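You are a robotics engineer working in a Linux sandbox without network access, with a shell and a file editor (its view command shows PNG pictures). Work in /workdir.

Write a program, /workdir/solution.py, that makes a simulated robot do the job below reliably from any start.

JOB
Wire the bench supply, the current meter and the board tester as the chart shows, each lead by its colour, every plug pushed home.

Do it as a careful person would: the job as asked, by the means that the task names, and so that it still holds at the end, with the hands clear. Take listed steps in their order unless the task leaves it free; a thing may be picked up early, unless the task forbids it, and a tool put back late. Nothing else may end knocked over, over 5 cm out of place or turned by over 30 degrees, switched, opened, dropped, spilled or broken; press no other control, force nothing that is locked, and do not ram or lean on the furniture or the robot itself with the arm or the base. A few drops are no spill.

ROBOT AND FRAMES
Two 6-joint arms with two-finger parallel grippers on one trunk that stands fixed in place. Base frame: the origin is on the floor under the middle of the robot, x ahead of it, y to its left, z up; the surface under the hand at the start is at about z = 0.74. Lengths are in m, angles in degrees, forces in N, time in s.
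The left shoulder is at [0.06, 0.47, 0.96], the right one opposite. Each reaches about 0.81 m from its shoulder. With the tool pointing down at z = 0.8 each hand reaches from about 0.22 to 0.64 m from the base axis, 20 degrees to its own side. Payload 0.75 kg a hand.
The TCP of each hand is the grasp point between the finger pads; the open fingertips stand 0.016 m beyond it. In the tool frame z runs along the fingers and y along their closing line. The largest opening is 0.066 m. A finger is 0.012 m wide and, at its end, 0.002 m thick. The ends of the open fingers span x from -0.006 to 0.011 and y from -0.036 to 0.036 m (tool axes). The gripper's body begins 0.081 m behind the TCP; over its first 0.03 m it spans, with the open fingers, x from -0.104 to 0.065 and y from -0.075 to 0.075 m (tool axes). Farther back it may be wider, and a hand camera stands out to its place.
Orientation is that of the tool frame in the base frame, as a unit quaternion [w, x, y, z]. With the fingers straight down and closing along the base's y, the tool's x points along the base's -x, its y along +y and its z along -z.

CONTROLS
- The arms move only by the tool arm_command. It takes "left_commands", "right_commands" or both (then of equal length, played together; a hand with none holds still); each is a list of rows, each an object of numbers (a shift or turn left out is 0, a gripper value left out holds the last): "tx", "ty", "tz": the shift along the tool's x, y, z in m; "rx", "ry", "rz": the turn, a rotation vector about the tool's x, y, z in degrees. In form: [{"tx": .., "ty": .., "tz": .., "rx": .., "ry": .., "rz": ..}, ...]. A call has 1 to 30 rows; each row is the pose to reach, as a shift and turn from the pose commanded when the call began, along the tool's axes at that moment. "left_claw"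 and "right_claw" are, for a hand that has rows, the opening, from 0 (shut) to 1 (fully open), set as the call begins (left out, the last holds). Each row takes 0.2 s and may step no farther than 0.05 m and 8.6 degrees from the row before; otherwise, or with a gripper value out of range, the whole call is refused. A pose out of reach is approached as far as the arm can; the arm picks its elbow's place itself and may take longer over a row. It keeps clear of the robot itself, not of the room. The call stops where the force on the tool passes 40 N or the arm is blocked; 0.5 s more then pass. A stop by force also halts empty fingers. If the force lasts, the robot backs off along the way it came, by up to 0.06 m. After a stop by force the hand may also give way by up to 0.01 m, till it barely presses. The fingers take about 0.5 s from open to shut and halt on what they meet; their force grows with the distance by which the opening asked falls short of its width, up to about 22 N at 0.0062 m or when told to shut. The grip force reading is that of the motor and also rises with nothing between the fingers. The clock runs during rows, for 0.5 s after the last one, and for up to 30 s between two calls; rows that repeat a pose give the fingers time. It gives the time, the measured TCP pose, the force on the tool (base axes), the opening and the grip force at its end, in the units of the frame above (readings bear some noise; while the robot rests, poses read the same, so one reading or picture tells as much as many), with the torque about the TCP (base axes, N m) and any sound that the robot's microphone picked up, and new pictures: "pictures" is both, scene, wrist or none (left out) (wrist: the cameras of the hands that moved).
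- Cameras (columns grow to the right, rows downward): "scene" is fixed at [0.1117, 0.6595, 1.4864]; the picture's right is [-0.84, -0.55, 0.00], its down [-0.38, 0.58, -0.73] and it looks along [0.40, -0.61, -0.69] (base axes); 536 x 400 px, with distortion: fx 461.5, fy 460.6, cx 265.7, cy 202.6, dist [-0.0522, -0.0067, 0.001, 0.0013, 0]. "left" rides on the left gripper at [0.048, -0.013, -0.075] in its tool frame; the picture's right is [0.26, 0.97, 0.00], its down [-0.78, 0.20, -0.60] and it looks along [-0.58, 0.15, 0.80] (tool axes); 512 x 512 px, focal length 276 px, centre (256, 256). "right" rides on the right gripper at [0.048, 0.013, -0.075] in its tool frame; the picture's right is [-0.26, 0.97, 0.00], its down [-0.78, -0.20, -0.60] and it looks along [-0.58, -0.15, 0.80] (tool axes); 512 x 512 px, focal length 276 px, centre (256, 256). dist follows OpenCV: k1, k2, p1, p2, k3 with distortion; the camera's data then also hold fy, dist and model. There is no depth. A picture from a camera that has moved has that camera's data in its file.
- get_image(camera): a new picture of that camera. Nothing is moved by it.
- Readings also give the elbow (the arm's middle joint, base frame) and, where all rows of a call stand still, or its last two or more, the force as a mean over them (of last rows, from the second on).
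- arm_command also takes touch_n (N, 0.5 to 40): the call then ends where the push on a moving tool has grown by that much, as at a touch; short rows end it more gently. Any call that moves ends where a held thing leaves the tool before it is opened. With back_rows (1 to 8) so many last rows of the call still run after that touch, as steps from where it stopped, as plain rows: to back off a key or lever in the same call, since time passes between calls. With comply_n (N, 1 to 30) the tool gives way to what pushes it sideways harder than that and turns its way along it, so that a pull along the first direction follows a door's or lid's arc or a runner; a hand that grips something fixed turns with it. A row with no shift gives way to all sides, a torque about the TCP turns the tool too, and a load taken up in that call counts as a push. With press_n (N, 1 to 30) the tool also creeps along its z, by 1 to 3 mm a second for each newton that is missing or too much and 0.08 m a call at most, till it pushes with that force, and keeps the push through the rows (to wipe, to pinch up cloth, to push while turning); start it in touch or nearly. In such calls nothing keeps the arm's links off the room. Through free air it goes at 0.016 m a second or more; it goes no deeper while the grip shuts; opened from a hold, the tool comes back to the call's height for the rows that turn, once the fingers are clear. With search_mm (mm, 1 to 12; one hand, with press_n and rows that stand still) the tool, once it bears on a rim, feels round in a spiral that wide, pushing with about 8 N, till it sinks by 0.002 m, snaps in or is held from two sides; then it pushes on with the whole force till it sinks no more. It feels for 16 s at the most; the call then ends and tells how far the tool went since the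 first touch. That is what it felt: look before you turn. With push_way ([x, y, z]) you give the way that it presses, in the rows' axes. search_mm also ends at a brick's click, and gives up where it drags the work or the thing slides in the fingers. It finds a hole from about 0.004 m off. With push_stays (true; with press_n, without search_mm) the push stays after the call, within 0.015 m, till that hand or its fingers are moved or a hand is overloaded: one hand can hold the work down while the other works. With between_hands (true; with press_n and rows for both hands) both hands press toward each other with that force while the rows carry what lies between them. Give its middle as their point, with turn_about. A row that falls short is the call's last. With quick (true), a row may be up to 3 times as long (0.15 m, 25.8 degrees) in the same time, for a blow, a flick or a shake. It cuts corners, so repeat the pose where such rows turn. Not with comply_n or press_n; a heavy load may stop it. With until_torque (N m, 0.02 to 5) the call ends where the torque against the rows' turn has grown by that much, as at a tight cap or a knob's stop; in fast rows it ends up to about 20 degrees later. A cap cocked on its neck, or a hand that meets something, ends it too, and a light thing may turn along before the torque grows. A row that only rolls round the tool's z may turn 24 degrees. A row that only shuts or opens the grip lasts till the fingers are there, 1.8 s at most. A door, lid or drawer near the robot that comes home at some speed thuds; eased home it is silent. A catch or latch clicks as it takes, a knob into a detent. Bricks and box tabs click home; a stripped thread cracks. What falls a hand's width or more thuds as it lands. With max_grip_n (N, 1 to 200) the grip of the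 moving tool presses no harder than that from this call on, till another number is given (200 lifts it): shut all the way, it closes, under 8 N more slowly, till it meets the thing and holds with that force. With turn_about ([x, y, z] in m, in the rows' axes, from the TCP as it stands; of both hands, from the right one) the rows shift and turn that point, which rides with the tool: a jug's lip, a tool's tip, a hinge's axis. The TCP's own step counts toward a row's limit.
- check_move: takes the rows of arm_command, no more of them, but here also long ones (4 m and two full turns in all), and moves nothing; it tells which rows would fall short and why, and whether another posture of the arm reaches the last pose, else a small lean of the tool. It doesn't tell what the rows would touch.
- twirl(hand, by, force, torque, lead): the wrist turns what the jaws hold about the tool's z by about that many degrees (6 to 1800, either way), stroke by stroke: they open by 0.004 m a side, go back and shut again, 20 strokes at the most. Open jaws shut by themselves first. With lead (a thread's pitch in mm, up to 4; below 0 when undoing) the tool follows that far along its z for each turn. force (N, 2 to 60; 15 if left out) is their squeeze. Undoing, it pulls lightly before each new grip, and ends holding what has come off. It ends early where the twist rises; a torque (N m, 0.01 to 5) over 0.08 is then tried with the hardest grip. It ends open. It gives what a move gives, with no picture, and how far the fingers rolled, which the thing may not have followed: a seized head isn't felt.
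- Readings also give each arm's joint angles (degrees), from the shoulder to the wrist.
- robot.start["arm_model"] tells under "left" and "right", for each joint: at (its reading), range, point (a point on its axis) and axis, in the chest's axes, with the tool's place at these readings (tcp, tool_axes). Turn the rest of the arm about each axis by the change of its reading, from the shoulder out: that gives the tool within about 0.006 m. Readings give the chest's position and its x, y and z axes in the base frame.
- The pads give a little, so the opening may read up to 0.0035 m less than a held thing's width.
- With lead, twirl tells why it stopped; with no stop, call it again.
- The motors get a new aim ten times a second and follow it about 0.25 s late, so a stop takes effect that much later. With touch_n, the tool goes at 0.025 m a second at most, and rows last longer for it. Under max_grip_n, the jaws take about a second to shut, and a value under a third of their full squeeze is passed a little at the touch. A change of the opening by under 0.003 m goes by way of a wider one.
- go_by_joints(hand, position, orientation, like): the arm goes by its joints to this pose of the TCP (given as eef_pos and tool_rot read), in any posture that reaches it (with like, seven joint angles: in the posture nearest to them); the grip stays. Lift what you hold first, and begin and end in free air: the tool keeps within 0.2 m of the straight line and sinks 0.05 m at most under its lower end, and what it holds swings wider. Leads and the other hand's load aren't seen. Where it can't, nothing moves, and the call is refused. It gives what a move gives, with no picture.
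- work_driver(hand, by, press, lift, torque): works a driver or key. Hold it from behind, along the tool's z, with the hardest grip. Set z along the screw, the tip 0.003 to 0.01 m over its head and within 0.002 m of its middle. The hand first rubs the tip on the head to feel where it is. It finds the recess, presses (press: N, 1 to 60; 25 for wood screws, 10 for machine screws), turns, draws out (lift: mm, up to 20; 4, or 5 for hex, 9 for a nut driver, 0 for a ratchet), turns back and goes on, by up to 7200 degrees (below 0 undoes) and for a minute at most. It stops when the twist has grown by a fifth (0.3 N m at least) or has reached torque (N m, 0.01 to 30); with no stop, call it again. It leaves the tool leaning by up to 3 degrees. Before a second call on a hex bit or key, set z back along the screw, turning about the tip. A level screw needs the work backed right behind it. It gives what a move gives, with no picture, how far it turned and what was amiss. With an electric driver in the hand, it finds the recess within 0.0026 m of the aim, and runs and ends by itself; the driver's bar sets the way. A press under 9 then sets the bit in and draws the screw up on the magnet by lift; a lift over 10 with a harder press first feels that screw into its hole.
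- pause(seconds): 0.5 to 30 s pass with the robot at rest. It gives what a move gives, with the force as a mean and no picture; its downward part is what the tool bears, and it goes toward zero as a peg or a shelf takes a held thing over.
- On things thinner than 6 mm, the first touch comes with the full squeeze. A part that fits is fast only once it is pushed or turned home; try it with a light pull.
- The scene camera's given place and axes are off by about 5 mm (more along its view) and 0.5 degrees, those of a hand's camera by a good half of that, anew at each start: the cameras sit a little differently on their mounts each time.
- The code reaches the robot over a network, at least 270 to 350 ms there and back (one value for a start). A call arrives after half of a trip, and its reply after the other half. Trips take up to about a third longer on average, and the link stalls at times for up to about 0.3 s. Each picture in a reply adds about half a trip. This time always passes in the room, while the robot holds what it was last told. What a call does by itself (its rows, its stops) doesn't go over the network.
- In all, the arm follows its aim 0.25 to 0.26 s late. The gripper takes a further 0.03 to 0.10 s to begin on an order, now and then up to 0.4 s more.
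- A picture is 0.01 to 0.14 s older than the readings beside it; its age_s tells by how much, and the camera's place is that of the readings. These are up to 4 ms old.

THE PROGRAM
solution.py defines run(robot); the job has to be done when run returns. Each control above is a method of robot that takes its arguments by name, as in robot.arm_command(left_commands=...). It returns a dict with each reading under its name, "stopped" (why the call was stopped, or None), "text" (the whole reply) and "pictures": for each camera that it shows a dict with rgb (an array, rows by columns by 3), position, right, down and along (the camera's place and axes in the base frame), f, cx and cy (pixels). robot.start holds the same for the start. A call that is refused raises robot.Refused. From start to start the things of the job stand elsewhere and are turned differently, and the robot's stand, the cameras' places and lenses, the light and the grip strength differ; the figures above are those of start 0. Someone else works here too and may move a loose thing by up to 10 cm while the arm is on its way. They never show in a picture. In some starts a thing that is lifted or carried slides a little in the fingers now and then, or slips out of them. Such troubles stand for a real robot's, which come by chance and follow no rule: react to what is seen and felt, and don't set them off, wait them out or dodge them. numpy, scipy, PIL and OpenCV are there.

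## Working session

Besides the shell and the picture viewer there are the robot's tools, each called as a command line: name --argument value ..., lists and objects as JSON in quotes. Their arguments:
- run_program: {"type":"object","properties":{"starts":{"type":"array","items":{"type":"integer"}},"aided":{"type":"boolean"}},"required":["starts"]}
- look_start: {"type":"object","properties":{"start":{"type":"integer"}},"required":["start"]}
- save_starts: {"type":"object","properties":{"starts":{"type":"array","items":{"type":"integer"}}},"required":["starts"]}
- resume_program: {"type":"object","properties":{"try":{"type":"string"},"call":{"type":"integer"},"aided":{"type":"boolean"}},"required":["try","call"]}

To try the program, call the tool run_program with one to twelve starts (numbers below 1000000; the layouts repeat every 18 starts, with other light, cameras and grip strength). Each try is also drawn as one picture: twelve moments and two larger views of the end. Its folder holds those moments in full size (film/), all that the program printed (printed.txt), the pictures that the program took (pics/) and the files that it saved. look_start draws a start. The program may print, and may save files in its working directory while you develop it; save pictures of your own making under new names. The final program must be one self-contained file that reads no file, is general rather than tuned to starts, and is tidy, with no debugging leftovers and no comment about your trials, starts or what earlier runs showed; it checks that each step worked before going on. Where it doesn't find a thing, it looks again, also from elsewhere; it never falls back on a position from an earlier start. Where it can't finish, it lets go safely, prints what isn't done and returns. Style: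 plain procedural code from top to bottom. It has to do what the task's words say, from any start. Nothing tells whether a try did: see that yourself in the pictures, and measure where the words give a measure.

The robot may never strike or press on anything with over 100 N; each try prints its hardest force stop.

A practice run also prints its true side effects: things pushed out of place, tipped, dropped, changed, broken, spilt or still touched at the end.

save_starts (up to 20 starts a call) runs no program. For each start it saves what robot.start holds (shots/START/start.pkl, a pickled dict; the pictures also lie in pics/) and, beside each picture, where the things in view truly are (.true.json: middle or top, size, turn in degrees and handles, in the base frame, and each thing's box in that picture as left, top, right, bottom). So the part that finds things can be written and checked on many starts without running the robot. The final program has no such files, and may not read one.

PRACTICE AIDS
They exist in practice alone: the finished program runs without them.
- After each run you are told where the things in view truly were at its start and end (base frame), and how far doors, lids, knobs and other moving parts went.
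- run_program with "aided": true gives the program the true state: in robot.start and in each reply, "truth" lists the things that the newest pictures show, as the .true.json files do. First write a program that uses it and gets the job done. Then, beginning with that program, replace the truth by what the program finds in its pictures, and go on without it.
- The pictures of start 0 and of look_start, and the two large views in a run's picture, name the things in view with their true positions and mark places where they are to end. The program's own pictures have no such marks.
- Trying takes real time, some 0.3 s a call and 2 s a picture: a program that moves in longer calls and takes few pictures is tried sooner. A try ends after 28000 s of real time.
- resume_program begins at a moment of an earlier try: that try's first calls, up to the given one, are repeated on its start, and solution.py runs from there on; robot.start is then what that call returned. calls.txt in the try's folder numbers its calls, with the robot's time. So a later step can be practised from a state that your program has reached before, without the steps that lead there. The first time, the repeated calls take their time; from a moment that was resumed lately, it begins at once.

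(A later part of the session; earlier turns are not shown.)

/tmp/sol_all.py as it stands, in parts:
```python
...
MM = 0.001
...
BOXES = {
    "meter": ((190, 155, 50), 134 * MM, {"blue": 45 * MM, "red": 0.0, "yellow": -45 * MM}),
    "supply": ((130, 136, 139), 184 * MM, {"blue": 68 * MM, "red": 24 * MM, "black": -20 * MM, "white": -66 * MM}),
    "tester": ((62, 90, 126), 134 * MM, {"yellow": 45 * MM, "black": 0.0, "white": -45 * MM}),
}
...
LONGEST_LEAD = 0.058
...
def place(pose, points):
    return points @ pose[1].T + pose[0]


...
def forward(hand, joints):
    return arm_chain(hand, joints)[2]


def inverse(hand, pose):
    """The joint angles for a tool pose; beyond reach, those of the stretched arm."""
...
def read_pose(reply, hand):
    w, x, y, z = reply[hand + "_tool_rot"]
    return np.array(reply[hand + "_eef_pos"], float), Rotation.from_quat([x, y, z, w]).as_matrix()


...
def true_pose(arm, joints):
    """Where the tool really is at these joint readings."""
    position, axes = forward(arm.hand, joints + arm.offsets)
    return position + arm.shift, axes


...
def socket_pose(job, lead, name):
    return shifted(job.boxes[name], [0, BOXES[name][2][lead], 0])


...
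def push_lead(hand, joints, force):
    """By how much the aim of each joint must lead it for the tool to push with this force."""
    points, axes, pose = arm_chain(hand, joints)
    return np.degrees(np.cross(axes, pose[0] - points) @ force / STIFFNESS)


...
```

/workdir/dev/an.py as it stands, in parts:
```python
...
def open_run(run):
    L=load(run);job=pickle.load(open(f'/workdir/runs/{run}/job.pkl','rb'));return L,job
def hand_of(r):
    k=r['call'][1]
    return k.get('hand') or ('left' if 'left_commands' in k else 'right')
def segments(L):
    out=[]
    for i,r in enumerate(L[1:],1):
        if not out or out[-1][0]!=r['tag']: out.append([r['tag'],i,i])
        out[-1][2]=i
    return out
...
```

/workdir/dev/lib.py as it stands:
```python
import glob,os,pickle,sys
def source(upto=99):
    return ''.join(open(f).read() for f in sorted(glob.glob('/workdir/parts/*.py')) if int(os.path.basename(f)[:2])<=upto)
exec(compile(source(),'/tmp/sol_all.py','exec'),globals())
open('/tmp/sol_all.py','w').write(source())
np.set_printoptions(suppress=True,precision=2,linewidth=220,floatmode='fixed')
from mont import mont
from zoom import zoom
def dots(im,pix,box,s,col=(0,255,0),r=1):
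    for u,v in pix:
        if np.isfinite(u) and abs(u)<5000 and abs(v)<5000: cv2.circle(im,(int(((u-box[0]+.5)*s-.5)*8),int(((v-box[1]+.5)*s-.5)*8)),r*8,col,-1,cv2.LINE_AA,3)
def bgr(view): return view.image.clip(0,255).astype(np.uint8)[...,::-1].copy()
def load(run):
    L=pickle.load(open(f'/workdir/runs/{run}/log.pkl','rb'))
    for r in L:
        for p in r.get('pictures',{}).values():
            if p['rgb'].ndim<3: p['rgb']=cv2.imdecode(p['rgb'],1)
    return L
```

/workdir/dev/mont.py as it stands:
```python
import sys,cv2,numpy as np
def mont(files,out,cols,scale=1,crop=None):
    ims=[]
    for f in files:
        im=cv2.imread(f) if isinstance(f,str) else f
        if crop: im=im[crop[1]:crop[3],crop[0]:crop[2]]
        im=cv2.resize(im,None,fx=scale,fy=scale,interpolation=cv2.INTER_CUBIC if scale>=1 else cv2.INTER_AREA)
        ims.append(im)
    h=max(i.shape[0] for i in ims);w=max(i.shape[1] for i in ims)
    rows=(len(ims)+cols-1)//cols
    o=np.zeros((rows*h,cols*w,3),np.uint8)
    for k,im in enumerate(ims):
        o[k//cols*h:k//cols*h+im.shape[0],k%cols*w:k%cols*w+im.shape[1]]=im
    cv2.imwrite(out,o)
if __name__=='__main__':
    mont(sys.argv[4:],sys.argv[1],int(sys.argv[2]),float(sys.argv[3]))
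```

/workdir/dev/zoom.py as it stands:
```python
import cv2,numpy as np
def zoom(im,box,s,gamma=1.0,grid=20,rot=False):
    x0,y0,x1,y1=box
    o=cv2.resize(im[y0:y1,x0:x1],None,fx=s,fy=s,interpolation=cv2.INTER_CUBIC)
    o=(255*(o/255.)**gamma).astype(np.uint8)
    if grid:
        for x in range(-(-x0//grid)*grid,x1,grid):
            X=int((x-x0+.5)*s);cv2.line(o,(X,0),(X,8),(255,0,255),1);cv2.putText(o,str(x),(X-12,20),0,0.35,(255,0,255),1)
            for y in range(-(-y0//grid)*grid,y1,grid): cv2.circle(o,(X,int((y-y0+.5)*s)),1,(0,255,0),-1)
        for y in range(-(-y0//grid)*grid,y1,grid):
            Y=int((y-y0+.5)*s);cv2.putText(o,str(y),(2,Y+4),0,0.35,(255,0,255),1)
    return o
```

```bash
cd /workdir; python3 dev/ev.py 022_start81 159 400 | cut -c1-200 | head -220
```

```text
159 clear_apron blue
159 clear_apron yellow
159 clear_apron white
159 plug_in black-supply
159   take black-supply -> left p30 r-12 direct
159     direct_grip  -> left p30 r-12 direct
159     look_again (330.3,123.3 h135) -> (329.7,123.2 h135) 48/0.56 138/0.23 66/0.45 120/1.00
161     cable_beside  -> False
161     pick_up  -> True 134/1.00
166       close_on  -> True  gap 11.3 off [0.2 1.  1.3]
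168   insert  -> True
171     measure_held  -> True 74/0.85 [ 0.8  0.2 -0.4] [ 1.3 -1.7 -1.1]
172     measure_held  -> True 79/0.83 [0.7 0.1 0.5] [ 0.2 -5.  -0.5]
172     push  -> 2.6
183     measure_held  -> True 73/0.79 [-0.3 -0.2 -0.4] [0.2 2.6 0.8]
186     measure_held  -> True 74/0.92 [-0.   0.1 -0.2] [-0.   1.1  0.5]
186     push  -> 15.0
207     measure_held  -> True 77/0.72 [0.2 0.2 0.1] [ 0.3 -6.8  0.3]
210   make_fast black-supply -> False
210     inspect black-supply -> (-2.8,0.1,-0.1 h-0 t1) 123/0.58
211     grip_seated  -> True
217       close_on  -> True  gap 11.1 off [-3.  -0.1  0.7]
218     push  -> 13.8
227     inspect black-supply -> (-2.6,0.1,-0.1 h-0 t1) 122/0.62
228     grip_seated  -> True
234       close_on  -> True  gap 11.0 off [-5.   0.6  1.5]
235     push  -> 13.5
244     inspect black-supply -> (-2.7,0.1,-0.1 h-1 t1) 122/0.64
245     grip_seated  -> True
251       close_on  -> True  gap 11.2 off [-3.8  0.4 -1.3]
252     push  -> 14.0
261     inspect black-supply -> (-2.7,0.1,-0.1 h-1 t1) 122/0.64
262     grip_seated  -> True
265       close_on  -> True  gap 11.1 off [-1.9 -0.4 -0. ]
266     push  -> 14.4
276 plug_in black-tester
276   take black-tester -> right p30 r0 direct
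276     direct_grip  -> right p30 r12 direct
276     look_again (261.8,-187.0 h-128) -> None 121/0.00
279     survey [black] -> None  [(324.5,-124.2 h-164)]
282     direct_grip  -> right p30 r0 direct
282     look_again (324.5,-124.2 h-164) -> (324.1,-124.5 h-163) 124/0.37 140/0.25 127/0.32 121/0.91
284     cable_beside  -> False
284     pick_up  -> True 136/0.87
291       close_on  -> True  gap 11.0 off [-1.9  1.   0.2]
293   insert  -> True
296     measure_held  -> True 61/0.97 [-0.3 -0.1 -0.5] [-0.9  1.2  0.9]
297     measure_held  -> True 62/0.83 [ 0.1 -0.  -0.1] [-0.4 -0.2  0. ]
297     push  -> 1.0
308     measure_held  -> True 62/0.80 [0.1 0.  0. ] [ 0.1  0.5 -0.3]
311     measure_held  -> True 61/0.81 [-0.1 -0.1 -0. ] [-0.2 -0.4 -0. ]
311     push  -> 16.9
332       ! snap
337 survey [black red white blue yellow] -> None  [] [] [(277.8,-315.2 h-106) (307.7,44.2 h98)] [(260.0,195.8 h90) (253.2,-173.2 h-94)] [(257.3,293.6
341 clear_apron blue
341 clear_apron yellow
341 plug_in white-supply
341   take white-supply -> right p30 r0 direct
341     direct_grip  -> right p30 r0 direct
341     look_again (307.7,44.2 h98) -> (308.9,44.3 h97) 188/0.64 191/0.35 168/0.89 150/0.47
343     cable_beside  -> False
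343     pick_up  -> True 179/0.85
347       close_on  -> True  gap 15.3 off [-0.2 -1.9 -0.6]
349   insert  -> True
352     measure_held  -> True 106/0.87 [-0.8  0.1 -0.6] [ 1.2 -1.   0.5]
353     measure_held  -> True 107/0.77 [-0.2 -0.   0.1] [ 0.5 -0.  -0.1]
353     push  -> 0.5
366     measure_held  -> True 107/0.90 [-0.4  0.1  0.2] [ 0.   0.1 -0.1]
369     measure_held  -> True 106/0.86 [ 0.1 -0.   0. ] [-0.1  0.1  0.1]
369     push  -> 1.3
379     measure_held  -> True 109/0.88 [ 0.2  0.  -0.2] [ 0.6 -2.8  0.5]
382     measure_held  -> True 108/0.82 [-0.3 -0.   0.3] [-0.8  1.3 -0.6]
382     push  -> 9.1
394       ! snap
399 plug_in white-tester
399   take white-tester -> right p30 r0 direct
399     direct_grip  -> right p30 r0 direct
399     look_again (277.8,-315.2 h-106) -> (274.1,-324.6 h-110) 184/0.45 190/0.48 154/0.72 144/0.55
400     cable_beside  -> False
400     pick_up  -> True 178/0.94
```

```bash
cd /workdir; cat dev/t31.py; python3 dev/t31.py 022_start81 186 275 | cut -c1-200; python3 dev/ev.py 022_start81 400 900 | grep -A14 'make_fast black-supply' | head -60
```

```text
from an import *
L,job=open_run(sys.argv[1]);np.set_printoptions(precision=0)
for i in range(int(sys.argv[2]),int(sys.argv[3])+1):
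    r=L[i];h=hand_of(r);q=inverse(h,read_pose(r,h));P=true_pose(job.arms[h],q);k=r['call'][1]
    print(i,'%.0f'%r['time_s'],r['tag'][:8],r['call'][0][:5],len(k.get(h+'_commands',[])),h[0],P[0]/MM,'q',q,'aim-q',r['aim'][h]-q,'F',np.array(r[h+'_ft_force']),'gap %.1f'%(r[h+'_finger_gap']*1000),(r['stopped'] or '')[:30],r.get('heard',''))
186 528 push arm_c 2 l [447. -24. 799.] q [ 59.  52.  61. -27.  45.  74.] aim-q [ 0. -0. -1. -0.  0.  0.] F [-8. 11.  3.] gap 11.3  
187 530 push arm_c 2 l [451. -28. 801.] q [ 58.  53.  59. -27.  45.  73.] aim-q [-0. -1. -1. -0. -0.  0.] F [-6. 10.  2.] gap 11.3  
188 531 push arm_c 2 l [456. -28. 801.] q [ 58.  54.  58. -26.  45.  72.] aim-q [-0. -1. -1. -0.  0. -0.] F [-8. 13.  2.] gap 11.3  
189 532 push arm_c 2 l [457. -28. 801.] q [ 58.  54.  58. -26.  46.  72.] aim-q [-0. -0. -1. -0.  0. -0.] F [-10.  12.   2.] gap 11.3  
190 534 push arm_c 2 l [459. -26. 801.] q [ 58.  54.  58. -26.  45.  72.] aim-q [-0. -0. -1. -0.  1.  0.] F [-5.  8.  1.] gap 11.3  
191 535 push arm_c 2 l [461. -25. 802.] q [ 57.  54.  58. -26.  46.  72.] aim-q [-1. -0. -1.  0.  0. -0.] F [-9. 13.  2.] gap 11.3  
192 536 push arm_c 2 l [462. -26. 800.] q [ 57.  55.  57. -26.  46.  72.] aim-q [-0. -0. -1.  0.  0. -1.] F [-8. 12.  2.] gap 11.3  
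193 538 push arm_c 2 l [465. -26. 801.] q [ 57.  55.  57. -26.  46.  71.] aim-q [-1. -0. -1. -0.  1. -0.] F [-8. 11.  2.] gap 11.3  
194 539 push arm_c 2 l [465. -26. 801.] q [ 57.  55.  57. -26.  46.  71.] aim-q [-1. -0. -2.  0.  1. -1.] F [-8.  9.  1.] gap 11.3  
195 540 push arm_c 2 l [467. -27. 801.] q [ 57.  55.  56. -26.  46.  70.] aim-q [-2. -1. -1. -0.  0. -0.] F [-12.  12.   2.] gap 11.3  
196 541 push arm_c 2 l [468. -27. 801.] q [ 57.  55.  55. -26.  47.  70.] aim-q [-2. -0. -1. -0.  0. -0.] F [-14.  14.   3.] gap 11.3  
197 543 push arm_c 2 l [469. -27. 801.] q [ 57.  55.  55. -26.  46.  70.] aim-q [-3. -0. -2. -0.  0. -0.] F [-7.  2.  0.] gap 11.3  
198 544 push arm_c 2 l [469. -26. 801.] q [ 57.  55.  55. -26.  46.  70.] aim-q [-4. -0. -2. -1.  0. -0.] F [-13.   9.   0.] gap 11.3  
199 545 push arm_c 2 l [471. -26. 801.] q [ 57.  56.  55. -25.  46.  70.] aim-q [-4. -0. -2. -1.  0.  0.] F [-17.  10.   1.] gap 11.3  
200 546 push arm_c 2 l [473. -27. 801.] q [ 56.  56.  54. -25.  47.  69.] aim-q [-4. -1. -1. -1. -0.  0.] F [-20.  14.   2.] gap 11.1  
201 548 push arm_c 2 l [474. -26. 801.] q [ 56.  56.  53. -25.  48.  69.] aim-q [-5. -1. -1. -1. -0.  0.] F [-16.   7.   2.] gap 11.0  
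202 549 push arm_c 2 l [475. -26. 800.] q [ 56.  57.  53. -25.  48.  68.] aim-q [-5. -1. -1. -1. -0.  0.] F [-21.  13.   2.] gap 10.9  
203 550 push arm_c 2 l [476. -26. 800.] q [ 56.  57.  53. -25.  48.  69.] aim-q [-5. -1. -1. -1. -0. -0.] F [-22.  14.   2.] gap 11.1  
204 552 push arm_c 2 l [476. -26. 800.] q [ 56.  57.  53. -25.  48.  69.] aim-q [-5. -1. -1. -1. -1. -0.] F [-23.  14.   3.] gap 11.1  
205 553 push arm_c 2 l [476. -26. 800.] q [ 56.  57.  53. -25.  48.  69.] aim-q [-5. -1. -1. -1. -0. -0.] F [-22.  11.   2.] gap 11.1  
206 555 push arm_c 5 l [476. -27. 799.] q [ 56.  57.  53. -25.  47.  69.] aim-q [ 0. -1. -1.  0.  1.  0.] F [ 6. -8. -2.] gap 11.0  
207 556 measure_ arm_c 1 l [476. -27. 799.] q [ 56.  57.  53. -25.  47.  68.] aim-q [ 0. -1. -1.  0.  0.  0.] F [ 6. -9. -2.] gap 11.0  
208 558 plug_in arm_c 4 l [474. -28. 799.] q [ 56.  57.  53. -25.  48.  69.] aim-q [-0. -1. -1.  0.  0.  0.] F [ 1. -2. -2.] gap 21.9  
209 560 plug_in arm_c 6 l [469. -18. 839.] q [ 56.  51.  57. -24.  50.  67.] aim-q [-0. -2.  0. -0. -0.  0.] F [  9. -15.  -5.] gap 22.1  
210 564 inspect arm_c 14 l [462. -17. 841.] q [ 53.  49.  59. -10.  48.  15.] aim-q [-0. -2. -0.  0.  0.  0.] F [ 11. -15.  -3.] gap 39.8  
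211 568 grip_sea arm_c 16 l [463. -28. 826.] q [ 63.  57.  51. -45.  57.  79.] aim-q [ 0. -0. -1. -0.  0. -0.] F [-3.  7.  3.] gap 20.1  
212 570 grip_sea arm_c 6 l [469. -28. 789.] q [ 62.  62.  48. -46.  56.  80.] aim-q [-0. -1. -1. -0. -0.  0.] F [-8. 13.  4.] gap 20.1  
213 571 grip_sea arm_c 2 l [471. -30. 793.] q [ 62.  62.  48. -46.  56.  80.] aim-q [-0. -2. -0. -0. -0. -0.] F [-1.  2. -2.] gap 20.1  
214 573 grip_sea arm_c 2 l [470. -29. 789.] q [ 62.  62.  49. -46.  55.  81.] aim-q [ 0. -2. -1. -0.  0. -0.] F [  9. -18.  -6.] gap 20.1  
215 574 grip_sea arm_c 2 l [469. -28. 788.] q [ 62.  62.  49. -46.  55.  80.] aim-q [ 0. -2. -0. -0. -0. -0.] F [  8. -14.  -6.] gap 20.1  
216 575 grip_sea arm_c 2 l [469. -29. 791.] q [ 62.  62.  49. -46.  56.  80.] aim-q [ 0. -2. -1. -0. -0. -0.] F [ 0.  0. -5.] gap 20.1  
217 577 close_on arm_c 4 l [469. -29. 792.] q [ 62.  62.  49. -46.  56.  80.] aim-q [-0. -2. -1. -0. -0. -0.] F [0. 2. 1.] gap 11.1  
218 578 push arm_c 2 l [469. -29. 792.] q [ 62.  62.  49. -46.  56.  80.] aim-q [-0. -0. -2.  0.  0. -1.] F [-1. -0.  2.] gap 11.1  
219 580 push arm_c 2 l [469. -29. 791.] q [ 62.  62.  49. -46.  55.  80.] aim-q [-2. -0. -2. -0.  0. -0.] F [-6.  7.  3.] gap 11.0  
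220 581 push arm_c 2 l [469. -29. 791.] q [ 62.  62.  49. -46.  55.  80.] aim-q [-3. -0. -2. -0.  0. -0.] F [-7.  0. -0.] gap 11.0  
221 582 push arm_c 2 l [469. -29. 791.] q [ 62.  62.  49. -46.  55.  80.] aim-q [-4. -0. -2. -1.  0. -0.] F [-7. -6.  1.] gap 11.0  
222 583 push arm_c 2 l [469. -29. 791.] q [ 62.  62.  49. -46.  56.  80.] aim-q [-5. -0. -2. -1.  0.  0.] F [-18.  10.   3.] gap 11.2  
223 585 push arm_c 2 l [469. -29. 791.] q [ 62.  62.  48. -46.  56.  80.] aim-q [-5. -0. -2. -1.  0.  0.] F [-17.  10.   2.] gap 11.1  
224 587 push arm_c 5 l [470. -29. 790.] q [ 62.  62.  48. -46.  56.  80.] aim-q [-0. -2. -0. -0. -0. -0.] F [ 5. -9.  0.] gap 11.1  
225 589 make_fas arm_c 4 l [469. -29. 790.] q [ 62.  62.  48. -46.  56.  79.] aim-q [-0. -2.  0. -0. -0.  0.] F [ 1. -2. -1.] gap 20.9  
226 591 make_fas arm_c 6 l [460. -28. 828.] q [ 63.  57.  50. -44.  59.  77.] aim-q [ 0. -2. -0. -0.  0.  0.] F [  9. -18.  -6.] gap 20.9  
227 595 inspect arm_c 16 l [463. -17. 841.] q [ 53.  49.  58. -10.  49.  15.] aim-q [-0. -3.  0.  0. -1. -0.] F [ 11. -15.  -4.] gap 39.9  
228 599 grip_sea arm_c 16 l [463. -28. 825.] q [ 62.  57.  51. -45.  57.  79.] aim-q [ 0. -0. -1. -0.  0. -0.] F [-6. 12.  2.] gap 20.0  
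229 601 grip_sea arm_c 6 l [468. -28. 791.] q [ 62.  62.  49. -46.  56.  80.] aim-q [-0. -0. -1. -0. -0. -0.] F [-7. 13.  3.] gap 20.0  
230 603 grip_sea arm_c 2 l [470. -30. 791.] q [ 62.  62.  48. -46.  56.  80.] aim-q [-0. -0. -1. -0. -0.  0.] F [-8. 15.  3.] gap 20.0  
231 604 grip_sea arm_c 2 l [470. -27. 789.] q [ 62.  62.  49. -46.  55.  81.] aim-q [-0. -2. -1.  0. -0. -0.] F [  9. -17.  -7.] gap 19.9  
232 606 grip_sea arm_c 2 l [469. -27. 788.] q [ 62.  62.  50. -47.  55.  81.] aim-q [ 0. -0. -2.  0.  1. -1.] F [  5. -10.  -1.] gap 19.8  
233 607 grip_sea arm_c 2 l [468. -27. 791.] q [ 62.  61.  50. -46.  56.  80.] aim-q [ 0. -2. -1. -0. -0. -0.] F [ 0. -2. -6.] gap 19.8  
234 609 close_on arm_c 4 l [467. -29. 792.] q [ 62.  61.  50. -46.  55.  80.] aim-q [-0. -2. -1. -0.  0.  0.] F [  8. -14.  -3.] gap 11.0  
235 610 push arm_c 2 l [467. -29. 791.] q [ 62.  61.  50. -46.  55.  80.] aim-q [-0. -0. -2.  0.  1. -1.] F [  6. -14.   0.] gap 11.0  
236 611 push arm_c 2 l [467. -29. 791.] q [ 62.  61.  50. -46.  55.  80.] aim-q [-2. -0. -2.  0.  1. -1.] F [-2. -1.  0.] gap 11.0  
237 612 push arm_c 2 l [467. -28. 791.] q [ 62.  61.  50. -47.  55.  80.] aim-q [-3. -0. -2.  0.  1. -1.] F [ -1. -11.   0.] gap 11.0  
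238 614 push arm_c 2 l [467. -28. 791.] q [ 62.  61.  50. -46.  55.  80.] aim-q [-4. -0. -2. -0.  1. -0.] F [ -5. -10.   1.] gap 11.0  
239 615 push arm_c 2 l [467. -28. 791.] q [ 62.  61.  50. -46.  54.  80.] aim-q [-5. -0. -2. -1.  1. -1.] F [-10.  -5.   1.] gap 11.0  
240 616 push arm_c 2 l [467. -29. 791.] q [ 62.  61.  50. -46.  55.  80.] aim-q [-5. -0. -2. -1.  1. -1.] F [-16.   6.   2.] gap 11.0  
241 618 push arm_c 5 l [467. -29. 791.] q [ 62.  61.  50. -46.  55.  80.] aim-q [ 0. -2.  0. -0. -0.  0.] F [  7. -14.  -0.] gap 10.9  
242 620 make_fas arm_c 4 l [467. -29. 790.] q [ 62.  61.  50. -46.  54.  80.] aim-q [ 0. -1. -0. -0.  0.  0.] F [  6. -12.  -3.] gap 22.2  
243 622 make_fas arm_c 6 l [459. -28. 828.] q [ 63.  57.  52. -44.  57.  78.] aim-q [ 0. -3.  0. -0. -0.  0.] F [  8. -15.  -6.] gap 22.2  
244 626 inspect arm_c 16 l [462. -16. 840.] q [ 54.  49.  59. -10.  48.  15.] aim-q [-0. -2. -1.  0.  0. -0.] F [ 10. -14.  -4.] gap 40.1  
245 630 grip_sea arm_c 15 l [463. -28. 826.] q [ 61.  59.  46. -38.  61.  72.] aim-q [ 0. -1. -0. -0. -0.  0.] F [-6. 11.  2.] gap 20.0  
246 632 grip_sea arm_c 6 l [469. -28. 790.] q [ 61.  63.  45. -39.  58.  73.] aim-q [-0. -0. -1. -0. -0. -0.] F [-7. 14.  4.] gap 20.0  
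247 634 grip_sea arm_c 2 l [471. -29. 790.] q [ 61.  63.  45. -39.  58.  74.] aim-q [-0. -0. -1. -0.  0. -0.] F [-8. 13.  2.] gap 20.0  
248 635 grip_sea arm_c 2 l [472. -30. 792.] q [ 61.  63.  45. -39.  57.  74.] aim-q [-0. -2. -1. -0.  0. -0.] F [  6. -12.  -6.] gap 20.0  
249 636 grip_sea arm_c 2 l [470. -26. 789.] q [ 61.  62.  46. -39.  57.  74.] aim-q [-0. -2. -1.  0.  1. -1.] F [  9. -17.  -5.] gap 20.1  
250 637 grip_sea arm_c 2 l [470. -26. 790.] q [ 61.  62.  46. -39.  57.  74.] aim-q [ 0. -0. -2.  0.  0. -1.] F [-7. 14.  3.] gap 19.7  
251 639 close_on arm_c 4 l [469. -29. 790.] q [ 61.  62.  46. -39.  57.  74.] aim-q [-0. -0. -2.  0.  1. -1.] F [ 3. -4.  2.] gap 11.2  
252 640 push arm_c 2 l [469. -29. 789.] q [ 61.  62.  46. -39.  57.  74.] aim-q [-0. -0. -2.  1.  1. -1.] F [ 3. -8.  3.] gap 11.1  
253 642 push arm_c 2 l [469. -29. 789.] q [ 61.  63.  46. -39.  57.  74.] aim-q [-2. -0. -1. -0.  0. -0.] F [-11.  13.   3.] gap 11.1  
254 643 push arm_c 2 l [469. -29. 789.] q [ 61.  63.  46. -39.  57.  74.] aim-q [-3. -0. -1. -1.  0. -0.] F [-5. -6.  4.] gap 11.1  
255 644 push arm_c 2 l [469. -29. 789.] q [ 61.  63.  46. -39.  57.  74.] aim-q [-4. -1. -1. -1.  0. -0.] F [-8. -4.  3.] gap 11.1  
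256 646 push arm_c 2 l [470. -29. 789.] q [ 61.  63.  46. -39.  57.  74.] aim-q [-5. -1. -1. -1. -0. -0.] F [-15.   4.   2.] gap 11.1  
257 647 push arm_c 2 l [470. -29. 789.] q [ 61.  63.  46. -39.  57.  74.] aim-q [-5. -1. -1. -1.  0. -0.] F [-14.   4.   2.] gap 11.1  
258 649 push arm_c 5 l [470. -29. 789.] q [ 61.  63.  46. -39.  57.  74.] aim-q [-0. -1. -1.  0.  0. -0.] F [  7. -11.   0.] gap 11.1  
259 650 make_fas arm_c 4 l [470. -28. 789.] q [ 61.  62.  46. -39.  57.  74.] aim-q [-0. -1. -1.  0.  0. -0.] F [ 6. -9. -2.] gap 21.9  
260 653 make_fas arm_c 6 l [463. -27. 829.] q [ 61.  57.  48. -38.  60.  72.] aim-q [ 0. -2. -0.  0.  0. -0.] F [  9. -16.  -4.] gap 21.9  
261 656 inspect arm_c 15 l [463. -15. 842.] q [ 53.  48.  59. -10.  48.  15.] aim-q [-0. -2. -1.  0.  0. -0.] F [ 10. -15.  -4.] gap 39.6  
262 661 grip_sea arm_c 15 l [463. -27. 825.] q [ 61.  58.  47. -38.  60.  72.] aim-q [ 0. -0. -1. -0.  0.  0.] F [-8. 15.  2.] gap 19.7  
263 663 grip_sea arm_c 6 l [470. -28. 789.] q [ 61.  63.  45. -39.  58.  73.] aim-q [-0. -1. -1. -0. -0.  0.] F [-7. 14.  3.] gap 19.7  
264 664 grip_sea arm_c 2 l [471. -29. 791.] q [ 61.  63.  44. -39.  58.  73.] aim-q [-0. -1. -1. -0. -0. -0.] F [-8. 13.  2.] gap 19.7  
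265 666 close_on arm_c 4 l [471. -29. 791.] q [ 61.  63.  44. -39.  58.  73.] aim-q [-0. -1. -1. -0. -0. -0.] F [-4.  6.  3.] gap 11.1  
266 667 push arm_c 2 l [471. -30. 791.] q [ 61.  63.  44. -38.  58.  73.] aim-q [-0. -0. -1.  0.  0. -1.] F [-10.  17.   5.] gap 11.1  
267 668 push arm_c 2 l [471. -30. 791.] q [ 61.  63.  44. -38.  58.  73.] aim-q [-2. -0. -1. -0. -0. -0.] F [-7.  4.  4.] gap 11.1  
268 670 push arm_c 2 l [471. -30. 791.] q [ 61.  63.  44. -38.  58.  73.] aim-q [-3. -1. -1. -1. -0. -0.] F [-13.  10.   4.] gap 11.1  
269 671 push arm_c 2 l [471. -30. 791.] q [ 61.  63.  44. -38.  58.  73.] aim-q [-4. -1. -1. -1. -0. -0.] F [-13.   6.   4.] gap 11.1  
270 672 push arm_c 2 l [472. -30. 789.] q [ 61.  63.  44. -39.  57.  73.] aim-q [-5. -1. -2. -1.  0. -1.] F [ -6. -13.   4.] gap 11.0  
271 674 push arm_c 2 l [472. -30. 789.] q [ 61.  63.  44. -38.  58.  73.] aim-q [-5. -1. -2. -1.  0. -0.] F [-20.  14.   3.] gap 11.0  
272 675 push arm_c 2 l [472. -30. 789.] q [ 60.  63.  44. -38.  58.  73.] aim-q [-5. -1. -2. -1.  0. -0.] F [-20.  13.   2.] gap 11.0  
273 677 push arm_c 5 l [472. -29. 790.] q [ 60.  63.  44. -38.  58.  73.] aim-q [-0. -1. -1.  0.  0. -0.] F [ 2. -3. -0.] gap 11.0  
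274 679 make_fas arm_c 4 l [472. -29. 789.] q [ 61.  63.  44. -38.  58.  73.] aim-q [-0. -1. -1.  0.  0. -1.] F [ 1. -3. -2.] gap 22.0  
275 681 make_fas arm_c 6 l [465. -28. 830.] q [ 61.  59.  45. -37.  61.  71.] aim-q [ 0. -3.  0. -0. -0.  0.] F [ 10. -18.  -4.] gap 22.0  
574 make_fast black-supply -> False
574   inspect black-supply -> (-3.2,0.6,0.1 h-1) 129/0.87
575   grip_seated  -> True
579     close_on  -> True  gap 11.6 off [-2.2 -0.5  0.9]
580   push  -> 16.1
584     ! snap
589   inspect black-supply -> (-0.2,0.4,-0.0 h-1) 125/0.79
590 make_fast red-supply -> True
590   inspect red-supply -> (-0.3,-0.3,0.0 h1) 121/0.75
592 make_fast blue-supply -> True
592   inspect blue-supply -> (0.1,-0.2,0.0 h0) 123/0.72
593 make_fast yellow-meter -> True
593   inspect yellow-meter -> (0.1,-0.3,0.1 h-0) 121/0.71
594 make_fast red-meter -> True
594   inspect red-meter -> (-0.3,-0.6,0.1 h1) 123/0.71
--
601 make_fast black-supply -> True
601   inspect black-supply -> (-0.2,0.4,-0.0 h-1) 125/0.79
602 make_fast red-supply -> True
602   inspect red-supply -> (-0.3,-0.3,0.0 h1) 122/0.74
604 make_fast blue-supply -> True
604   inspect blue-supply -> (0.1,-0.1,0.0 h0) 119/0.74
605 make_fast yellow-meter -> True
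605   inspect yellow-meter -> (0.1,-0.3,0.1 h-0) 121/0.71
606 make_fast red-meter -> True
606   inspect red-meter -> (-0.2,-0.4,0.1 h1 t-1) 120/0.67
607 make_fast blue-meter -> True
607   inspect blue-meter -> (0.2,-0.2,0.0 h0) 119/0.73
```

```bash
cd /workdir; cat dev/t61.py; cat dev/an.py; ls -la /tmp/whitefit* /tmp/whitelooks.pkl; nproc
```

```text
from an import *
O=sorted(pickle.load(open('/tmp/whitefit0.pkl','rb'))+pickle.load(open('/tmp/whitefit1.pkl','rb')),key=lambda o:o[:2]);ims=[];rolls=[]
rl=lambda p:(np.degrees(np.arctan2(p[1][2,1],p[1][2,2]))+90)%180-90
for run,i,kind,sock,put,seen,v,cam,F in O:
    b=max(F,key=lambda f:f.share*(f.count>60))
    if b.share<.6: continue
    if run[9:] not in('89','35'): rolls.append(rl(b.pose))
    if abs(rl(b.pose))>8 and (run[9:]!='89' or i<520) and (run[9:]!='35' or i<350):
        loc=compose(invert(cam),b.pose);o=plug_outline('white',v,loc,True);c=project(v,place(loc,MIDDLE)).astype(int);box=(c[0]-45,c[1]-45,c[0]+45,c[1]+45)
        im=cv2.warpAffine(bgr(v),np.array([[2,0,(.5-box[0])*2-.5],[0,2,(.5-box[1])*2-.5]]),(180,180),flags=cv2.INTER_CUBIC);dots(im,project(v,place(loc,o[::2,:3])),box,2);im=im[::-1,::-1].copy()
        cv2.putText(im,f"{run[9:]}:{i} {sock[6]}{put} r{rl(b.pose):.0f}",(2,14),0,.55,(0,0,255),2);cv2.putText(im,f"{F[0].share:.2f}>{b.share:.2f}",(2,174),0,.55,(0,0,255),2);ims.append(im)
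print(len(O),len(ims),np.histogram(np.abs(rolls),[0,2,4,6,8,12,20,30,45,91])[0]);mont(ims[:60],'v/a.png',10,.9)
import sys; sys.path.insert(0,'/workdir/dev')
from lib import *
def open_run(run):
    L=load(run);job=pickle.load(open(f'/workdir/runs/{run}/job.pkl','rb'));return L,job
def hand_of(r):
    k=r['call'][1]
    return k.get('hand') or ('left' if 'left_commands' in k else 'right')
def segments(L):
    out=[]
    for i,r in enumerate(L[1:],1):
        if not out or out[-1][0]!=r['tag']: out.append([r['tag'],i,i])
        out[-1][2]=i
    return out
def trace(L,job,a,b):
    for i in range(a,b+1):
        r=L[i];h=hand_of(r);arm=job.arms[h];q=inverse(h,read_pose(r,h));P=true_pose(arm,q)
        if i==a:
            sock=min(((l,n) for n in BOXES for l in BOXES[n][2]),key=lambda s:np.linalg.norm(socket_pose(job,*s)[0]-P[0]));print(sock,h,q.round());S=socket_pose(job,*sock);R0=P[1]
        print(i,S[1].T@(P[0]-S[0])/MM,'rot',R0@turn_between(R0,P[1]),'lead',r['aim'][h]-q,'F',np.array(r[h+'_ft_force']).round(),'gap %.1f'%(r[h+'_finger_gap']*1000),r['stopped'] or '')
if __name__=='__main__':
    L,job=open_run(sys.argv[1])
    if len(sys.argv)==2:
        print(' '.join(f'{t}:{a}-{b}' for t,a,b in segments(L)))
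        T={}
        for t,a,b in segments(L):
            k=T.setdefault(t.split(' ')[0],[0,0,0]);k[0]+=b-a+1;k[1]+=round(L[b]['time_s']-L[a-1]['time_s']);k[2]+=sum(len(L[i].get('pictures',{})) for i in range(a,b+1))
        print(T)
    else:
        np.set_printoptions(precision=1)
        for a,b in zip(sys.argv[2::2],sys.argv[3::2]): trace(L,job,int(a),int(b))
-rw-r--r-- 1 agent agent 663420505 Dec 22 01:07 /tmp/whitefit0.pkl
-rw-r--r-- 1 agent agent 663420431 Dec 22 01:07 /tmp/whitefit1.pkl
-rw-r--r-- 1 agent agent 103838760 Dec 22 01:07 /tmp/whitelooks.pkl
2
```

```bash
cd /workdir; cat > dev/t62.py <<'E'
from an import *
O=sorted(pickle.load(open('/tmp/whitefit0.pkl','rb'))+pickle.load(open('/tmp/whitefit1.pkl','rb')),key=lambda o:o[:2])
rl=lambda p:(np.degrees(np.arctan2(p[1][2,1],p[1][2,2]))+90)%180-90
n=0
for run,i,kind,sock,put,seen,v,cam,F in O:
    b=max(F,key=lambda f:f.share*(f.count>60))
    if b.share<.55 or abs(rl(b.pose))<9: continue
    if run[9:]=='89' and i>760 or run[9:]=='35' and i>400: continue
    print(run,i,kind[:4],'put' if put else '',' '.join('%d:%.2f'%(rl(f.pose),f.share) for f in F),'| best %.0f gain %.2f n%d'%(rl(b.pose),b.share-F[0].share,b.count))
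E
python3 dev/t62.py; python3 dev/ev.py 022_start89 | cut -c1-1500
```

```text
020_start35 312 plug put -5:0.34 -10:0.40 26:0.39 -72:0.44 74:0.74 -88:0.85 75:0.78 86:0.78 | best -89 gain 0.51 n144
020_start35 319 plug put -9:0.49 -17:0.51 42:0.39 -65:0.52 67:0.59 -87:0.67 75:0.69 -87:0.70 | best -87 gain 0.21 n191
020_start35 325 plug put -6:0.44 -13:0.45 54:0.50 -64:0.44 70:0.55 -88:0.87 76:0.74 -89:0.88 | best -89 gain 0.43 n194
020_start35 330 plug put 0:0.51 -22:0.58 38:0.56 -48:0.55 42:0.57 -89:0.86 89:0.85 -89:0.88 | best -89 gain 0.37 n155
020_start35 339 plug put -14:0.51 -15:0.50 34:0.51 -45:0.51 70:0.83 87:0.81 71:0.84 86:0.82 | best 71 gain 0.33 n147
020_start35 348 plug put 4:0.31 -31:0.32 19:0.36 -59:0.41 73:0.53 -87:0.86 84:0.93 87:0.91 | best 84 gain 0.62 n171
020_start48 113 clea  11:0.98 -26:0.75 14:0.98 -34:0.73 43:0.72 -67:0.62 73:0.61 74:0.60 | best 14 gain 0.00 n155
020_start48 114 clea  11:0.99 -26:0.71 14:1.00 -33:0.73 42:0.71 -70:0.48 62:0.72 75:0.63 | best 14 gain 0.01 n160
021_start61 283 plug  -2:0.66 -8:0.78 32:0.81 -49:0.63 35:0.81 -69:0.60 76:0.59 81:0.59 | best 35 gain 0.15 n83
021_start66 99 clea  10:0.99 -24:0.75 13:0.99 -33:0.69 43:0.67 -68:0.78 76:0.59 77:0.64 | best 14 gain 0.00 n161
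021_start66 100 clea  10:0.98 -27:0.74 14:0.98 -40:0.58 42:0.67 -71:0.47 72:0.60 73:0.57 | best 14 gain 0.00 n161
021_start71 312 plug put 17:0.93 -25:0.64 18:0.94 -34:0.64 41:0.68 -42:0.63 50:0.67 63:0.62 | best 18 gain 0.01 n162
022_start83 78 clea put 18:0.69 -18:0.64 30:0.69 -43:0.43 35:0.68 -62:0.49 69:0.54 -71:0.68 | best 30 gain 0.00 n189
022_start89 324 plug put 1:0.70 -16:0.66 29:0.88 -25:0.59 32:0.89 -77:0.58 60:0.70 71:0.69 | best 32 gain 0.19 n137
022_start89 325 plug put 0:0.73 -17:0.65 29:0.97 -46:0.63 32:0.96 -48:0.63 60:0.68 89:0.56 | best 29 gain 0.25 n158
022_start89 342 plug put 2:0.51 -23:0.44 36:0.97 -45:0.52 38:0.96 -72:0.51 66:0.64 68:0.51 | best 37 gain 0.45 n150
022_start89 343 plug put 0:0.71 -11:0.62 36:1.00 -51:0.60 38:1.00 -53:0.59 39:1.00 88:0.54 | best 39 gain 0.28 n171
022_start89 376 plug put -7:0.68 -16:0.70 37:0.87 -25:0.66 43:0.94 -73:0.46 46:0.92 -80:0.47 | best 43 gain 0.26 n147
022_start89 377 plug put -5:0.69 -12:0.60 39:0.99 -54:0.59 41:0.98 -57:0.58 42:0.98 89:0.54 | best 39 gain 0.30 n158
022_start89 393 plug put -3:0.43 -23:0.39 37:0.98 -61:0.54 39:0.98 -67:0.54 64:0.48 -87:0.51 | best 40 gain 0.55 n160
022_start89 452 plug put -5:0.71 -18:0.61 37:0.99 -53:0.56 40:0.98 -57:0.57 43:0.79 86:0.47 | best 38 gain 0.28 n158
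022_start89 496 plug put 2:0.65 -34:0.64 46:0.98 -44:0.65 48:0.98 -51:0.64 49:0.99 63:0.60 | best 50 gain 0.34 n158
022_start89 510 plug put -5:0.62 -7:0.61 41:0.99 -48:0.61 42:0.99 -54:0.57 44:0.97 86:0.45 | best 41 gain 0.37 n159
022_start89 519 plug put -5:0.65 -8:0.59 42:1.00 -57:0.59 43:1.00 -59:0.58 44:0.99 85:0.52 | best 44 gain 0.35 n167
022_start89 529 plug put 0:0.70 -9:0.67 42:1.00 -48:0.68 44:1.00 -54:0.66 46:0.99 86:0.54 | best 45 gain 0.30 n153
022_start89 540 plug put 0:0.69 -7:0.62 40:0.98 -47:0.67 42:0.98 -51:0.66 44:0.96 86:0.55 | best 41 gain 0.29 n155
022_start89 550 plug put -2:0.72 -8:0.63 40:1.00 -50:0.60 42:1.00 -55:0.58 44:0.99 89:0.59 | best 42 gain 0.28 n158
56 ~yellow LPDS | 78 ~red LPDL-SLPDS | 141 ~white LPDL-SLPDS | 187 black-supp LPIp* | 219 black-test LPIp* | 278 white-supp LPIp* | 308 white-test LLLHFLPDLLPI-DLLPI-m-pDLLPI-m-DL-SL-SLPI-pv-SLPI-DLP-LP-c-FLP-c-LP-c-LPI-m-D | 584 red-supply LPIp* | 615 red-meter L-SLHFLPDLPIp* | 690 yellow-met LPIp* | 720 yellow-tes LPIp* | 763 blue-suppl LPIp* | 791 blue-meter LLPIp* | 827 ?white-test v- | 840 white-test L-SFL-SL-SLP-c-LPI-m-DLLP-c-LNLPI-pm-pv-SL-SLNLPI-DLP-LPI-m-DLP-LPI-m-DLP-LP-FL-SFL-SFL-SFL- | 1260 ?white-test v- | 1274 white-test F-N-T<pop>L-SL-SL-SL- | 1366 ?white-test v- | 1370 ?black-test v- | 1382 black-test SLPIp* | 1446 white-test LP-L-SL-SLP-FL-SFLPDLP-LP-c-FLP-c-L-SL-SLP-c-LP-FLP-c-LPI-m-DL-SL-SLP-c-L-SLPI-m-DL-SLPI-DL-SL-SLNLNLLP-c-L-SLP-c-<stop>FLPDLNLLPI-m-DL-SL-SL-SL- | 2048 ?white-test v- | 
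```

```bash
cd /workdir; cat dev/lib.py; ls runs | tr '\n' ' '; du -sh runs; df -h /workdir /tmp | cat; cat > dev/t63.py <<'E'
"""force at the snap, by socket and hand"""
from an import *
import glob,os,collections
R=collections.defaultdict(list);stalls=[]
for d in sorted(glob.glob('/workdir/runs/02[012]_start*')):
    run=os.path.basename(d)
    try: L,job=open_run(run)
    except Exception as e: print(run,e); continue
    for t,a,b in segments(L):
        if t!='push': continue
        h=hand_of(L[a]);arm=job.arms[h]
        def F(i):
            q=inverse(h,read_pose(L[i-1],h));aim=L[i]['aim'][h];u=push_lead(h,q,np.array([1.,0,0]))
            return (aim-q)[0]/u[0]
        q=inverse(h,read_pose(L[b],h));P=true_pose(arm,q)
        sock=min(((l,n) for n in BOXES for l in BOXES[n][2]),key=lambda s:np.linalg.norm(socket_pose(job,*s)[0]-P[0]))
        sn=[i for i in range(a,b+1) if 'snap' in str(L[i].get('heard'))]
        give=np.linalg.norm(forward(h,q+push_lead(h,q,np.array([16.,0,0])))[0]-forward(h,q)[0])/16
        most=min(16,LONGEST_LEAD/give)
        if sn: R[sock,h].append((F(sn[0]),most))
        elif max(F(i) for i in range(a,b))>10: stalls.append((run,a,sock,h,round(max(F(i) for i in range(a,b)),1),round(most,1)))
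for k in sorted(R): print(k,len(R[k]),'F',np.percentile([x[0] for x in R[k]],[0,50,90,100]).round(1),'most',np.percentile([x[1] for x in R[k]],[0,50,100]).round(1))
for s in stalls: print(s)
E
python3 dev/t63.py
```

```text
import glob,os,pickle,sys
def source(upto=99):
    return ''.join(open(f).read() for f in sorted(glob.glob('/workdir/parts/*.py')) if int(os.path.basename(f)[:2])<=upto)
exec(compile(source(),'/tmp/sol_all.py','exec'),globals())
open('/tmp/sol_all.py','w').write(source())
np.set_printoptions(suppress=True,precision=2,linewidth=220,floatmode='fixed')
from mont import mont
from zoom import zoom
def dots(im,pix,box,s,col=(0,255,0),r=1):
    for u,v in pix:
        if np.isfinite(u) and abs(u)<5000 and abs(v)<5000: cv2.circle(im,(int(((u-box[0]+.5)*s-.5)*8),int(((v-box[1]+.5)*s-.5)*8)),r*8,col,-1,cv2.LINE_AA,3)
def bgr(view): return view.image.clip(0,255).astype(np.uint8)[...,::-1].copy()
def load(run):
    L=pickle.load(open(f'/workdir/runs/{run}/log.pkl','rb'))
    for r in L:
        for p in r.get('pictures',{}).values():
            if p['rgb'].ndim<3: p['rgb']=cv2.imdecode(p['rgb'],1)
    return L
002_start1 003_start0 004_start0 005_start0 006_start0 007_start0 008_start0 009_start0 010_start0 011_start10 011_start14 011_start17 011_start4 012_start0 013_start0 013_start10 013_start4 014_start0 015_start0 016_start0 016_start10 016_start12 016_start16 017_start2 017_start28 017_start3 017_start30 017_start34 017_start5 017_start6 017_start7 018_start28 019_start10 019_start12 020_start11 020_start13 020_start15 020_start19 020_start22 020_start32 020_start35 020_start46 020_start48 020_start8 020_start9 021_start54 021_start55 021_start56 021_start57 021_start59 021_start60 021_start61 021_start64 021_start66 021_start68 021_start70 021_start71 022_start102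 022_start74 022_start76 022_start78 022_start80 022_start81 022_start82 022_start83 022_start84 022_start85 022_start87 022_start89 6.2G	runs
Filesystem      Size  Used Avail Use% Mounted on
/dev/vda        252G   12G   70G  14% /
/dev/vda        252G   12G   70G  14% /
(('black', 'supply'), 'left') 18 F [ 5.40 10.40 11.70 12.90] most [10.80 11.80 16.00]
(('black', 'supply'), 'right') 17 F [ 8.10 12.10 13.60 14.00] most [13.00 13.40 15.90]
(('black', 'tester'), 'right') 35 F [ 6.80 11.20 15.10 19.70] most [16.00 16.00 16.00]
(('blue', 'meter'), 'left') 36 F [ 6.20 10.50 12.70 13.10] most [16.00 16.00 16.00]
(('blue', 'supply'), 'left') 35 F [ 5.70 10.00 12.30 13.10] most [12.50 14.70 16.00]
(('red', 'meter'), 'left') 35 F [ 6.30 10.80 12.80 13.70] most [16.00 16.00 16.00]
(('red', 'supply'), 'left') 31 F [ 7.00 11.50 12.80 13.00] most [12.20 12.70 16.00]
(('red', 'supply'), 'right') 4 F [ 8.90 13.20 14.20 14.50] most [11.50 12.80 13.80]
(('white', 'supply'), 'left') 5 F [ 7.80 10.00 11.20 11.90] most [12.30 13.30 13.30]
(('white', 'supply'), 'right') 30 F [ 7.40 10.80 12.30 12.90] most [12.50 15.60 16.00]
(('white', 'tester'), 'right') 33 F [ 7.90 10.30 12.30 14.30] most [16.00 16.00 16.00]
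(('yellow', 'meter'), 'left') 35 F [ 7.10 11.00 13.70 14.50] most [16.00 16.00 16.00]
(('yellow', 'tester'), 'right') 34 F [ 6.90 11.50 14.70 16.90] most [14.30 16.00 16.00]
('020_start19', 213, ('red', 'meter'), 'left', np.float64(17.5), 16)
('020_start19', 234, ('red', 'meter'), 'left', np.float64(17.6), 16)
('020_start19', 261, ('red', 'meter'), 'left', np.float64(17.2), 16)
('020_start19', 500, ('yellow', 'tester'), 'right', np.float64(13.3), 16)
('020_start19', 518, ('yellow', 'tester'), 'right', np.float64(11.3), 16)
('020_start19', 534, ('yellow', 'tester'), 'right', np.float64(19.7), 16)
('020_start19', 579, ('white', 'supply'), 'right', np.float64(17.1), 16)
('020_start22', 660, ('blue', 'supply'), 'left', np.float64(17.1), 16)
('020_start35', 592, ('white', 'supply'), 'left', np.float64(14.2), np.float64(13.4))
('020_start46', 477, ('white', 'tester'), 'right', np.float64(18.1), 16)
('021_start64', 159, ('red', 'meter'), 'left', np.float64(17.8), 16)
('021_start64', 407, ('white', 'tester'), 'right', np.float64(17.3), 16)
('021_start68', 310, ('white', 'tester'), 'right', np.float64(14.0), 16)
('021_start68', 326, ('white', 'tester'), 'right', np.float64(14.7), 16)
('022_start81', 186, ('black', 'supply'), 'left', np.float64(12.3), np.float64(11.0))
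('022_start81', 218, ('black', 'supply'), 'left', np.float64(11.6), np.float64(11.0))
('022_start81', 235, ('black', 'supply'), 'left', np.float64(11.7), np.float64(11.1))
('022_start81', 252, ('black', 'supply'), 'left', np.float64(11.6), np.float64(11.0))
('022_start81', 266, ('black', 'supply'), 'left', np.float64(11.5), np.float64(10.9))
('022_start89', 356, ('white', 'tester'), 'right', np.float64(15.1), 16)
('022_start89', 465, ('white', 'tester'), 'right', np.float64(18.0), 16)
('022_start89', 985, ('white', 'tester'), 'right', np.float64(10.4), 16)
('022_start89', 1000, ('white', 'tester'), 'right', np.float64(17.6), 16)
```

```bash
cd /workdir; cat > dev/t64.py <<'E'
"""lead at the end of push calls, blocked or not"""
from an import *
import glob,os
ok=[]
for d in sorted(glob.glob('/workdir/runs/0[12]*_start*')):
    run=os.path.basename(d)
    if not os.path.exists(d+'/log.pkl'): continue
    try: L=pickle.load(open(d+'/log.pkl','rb'))
    except Exception as e: continue
    for i,r in enumerate(L[1:],1):
        if 'aim' not in r or 'aim' not in L[i-1] or r['call'][0]!='arm_command': continue
        h=hand_of(r);rows=r['call'][1].get(h+'_commands')
        if not rows: continue
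        o=forward(h,L[i-1]['aim'][h]);w=rows[-1];cmd=place(o,np.array([w.get('tx',0),w.get('ty',0),w.get('tz',0)]))
        dist=np.linalg.norm(cmd-read_pose(r,h)[0])/MM
        if r['stopped'] and 'block' in r['stopped']: print(run,i,r['tag'],len(rows),'%.0f'%dist,r['stopped'][:90])
        elif not r['stopped'] and 'push' in r['tag']: ok.append(dist)
print(np.sort(ok)[-30:].round())
E
python3 dev/t64.py | cut -c1-220 | tail -30
```

```text
014_start0 146 push 2 82 stopped in row 2 (left hand): the arm was blocked; the commanded pose is now the measured 
014_start0 168 again 2 86 stopped in row 2 (left hand): the arm was blocked; the commanded pose is now the measured 
014_start0 561 push 2 78 stopped in row 2 (left hand): the arm was blocked; the commanded pose is now the measured 
016_start10 109 insert 20 140 stopped in row 15 (left hand): the arm was blocked (hand on something outside); the comman
016_start10 111 put_down 11 154 stopped in row 8 (left hand): the arm was blocked (hand on something outside); the command
016_start10 113 put_down 12 135 stopped in row 9 (left hand): the arm was blocked (hand on something outside); the command
016_start10 115 put_down 7 113 stopped in row 7 (left hand): the arm was blocked (hand on something outside); the command
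[63.00 63.00 63.00 63.00 63.00 63.00 64.00 64.00 64.00 64.00 64.00 64.00 64.00 64.00 64.00 64.00 64.00 64.00 64.00 65.00 65.00 65.00 65.00 66.00 66.00 66.00 69.00 71.00 74.00 75.00]
```

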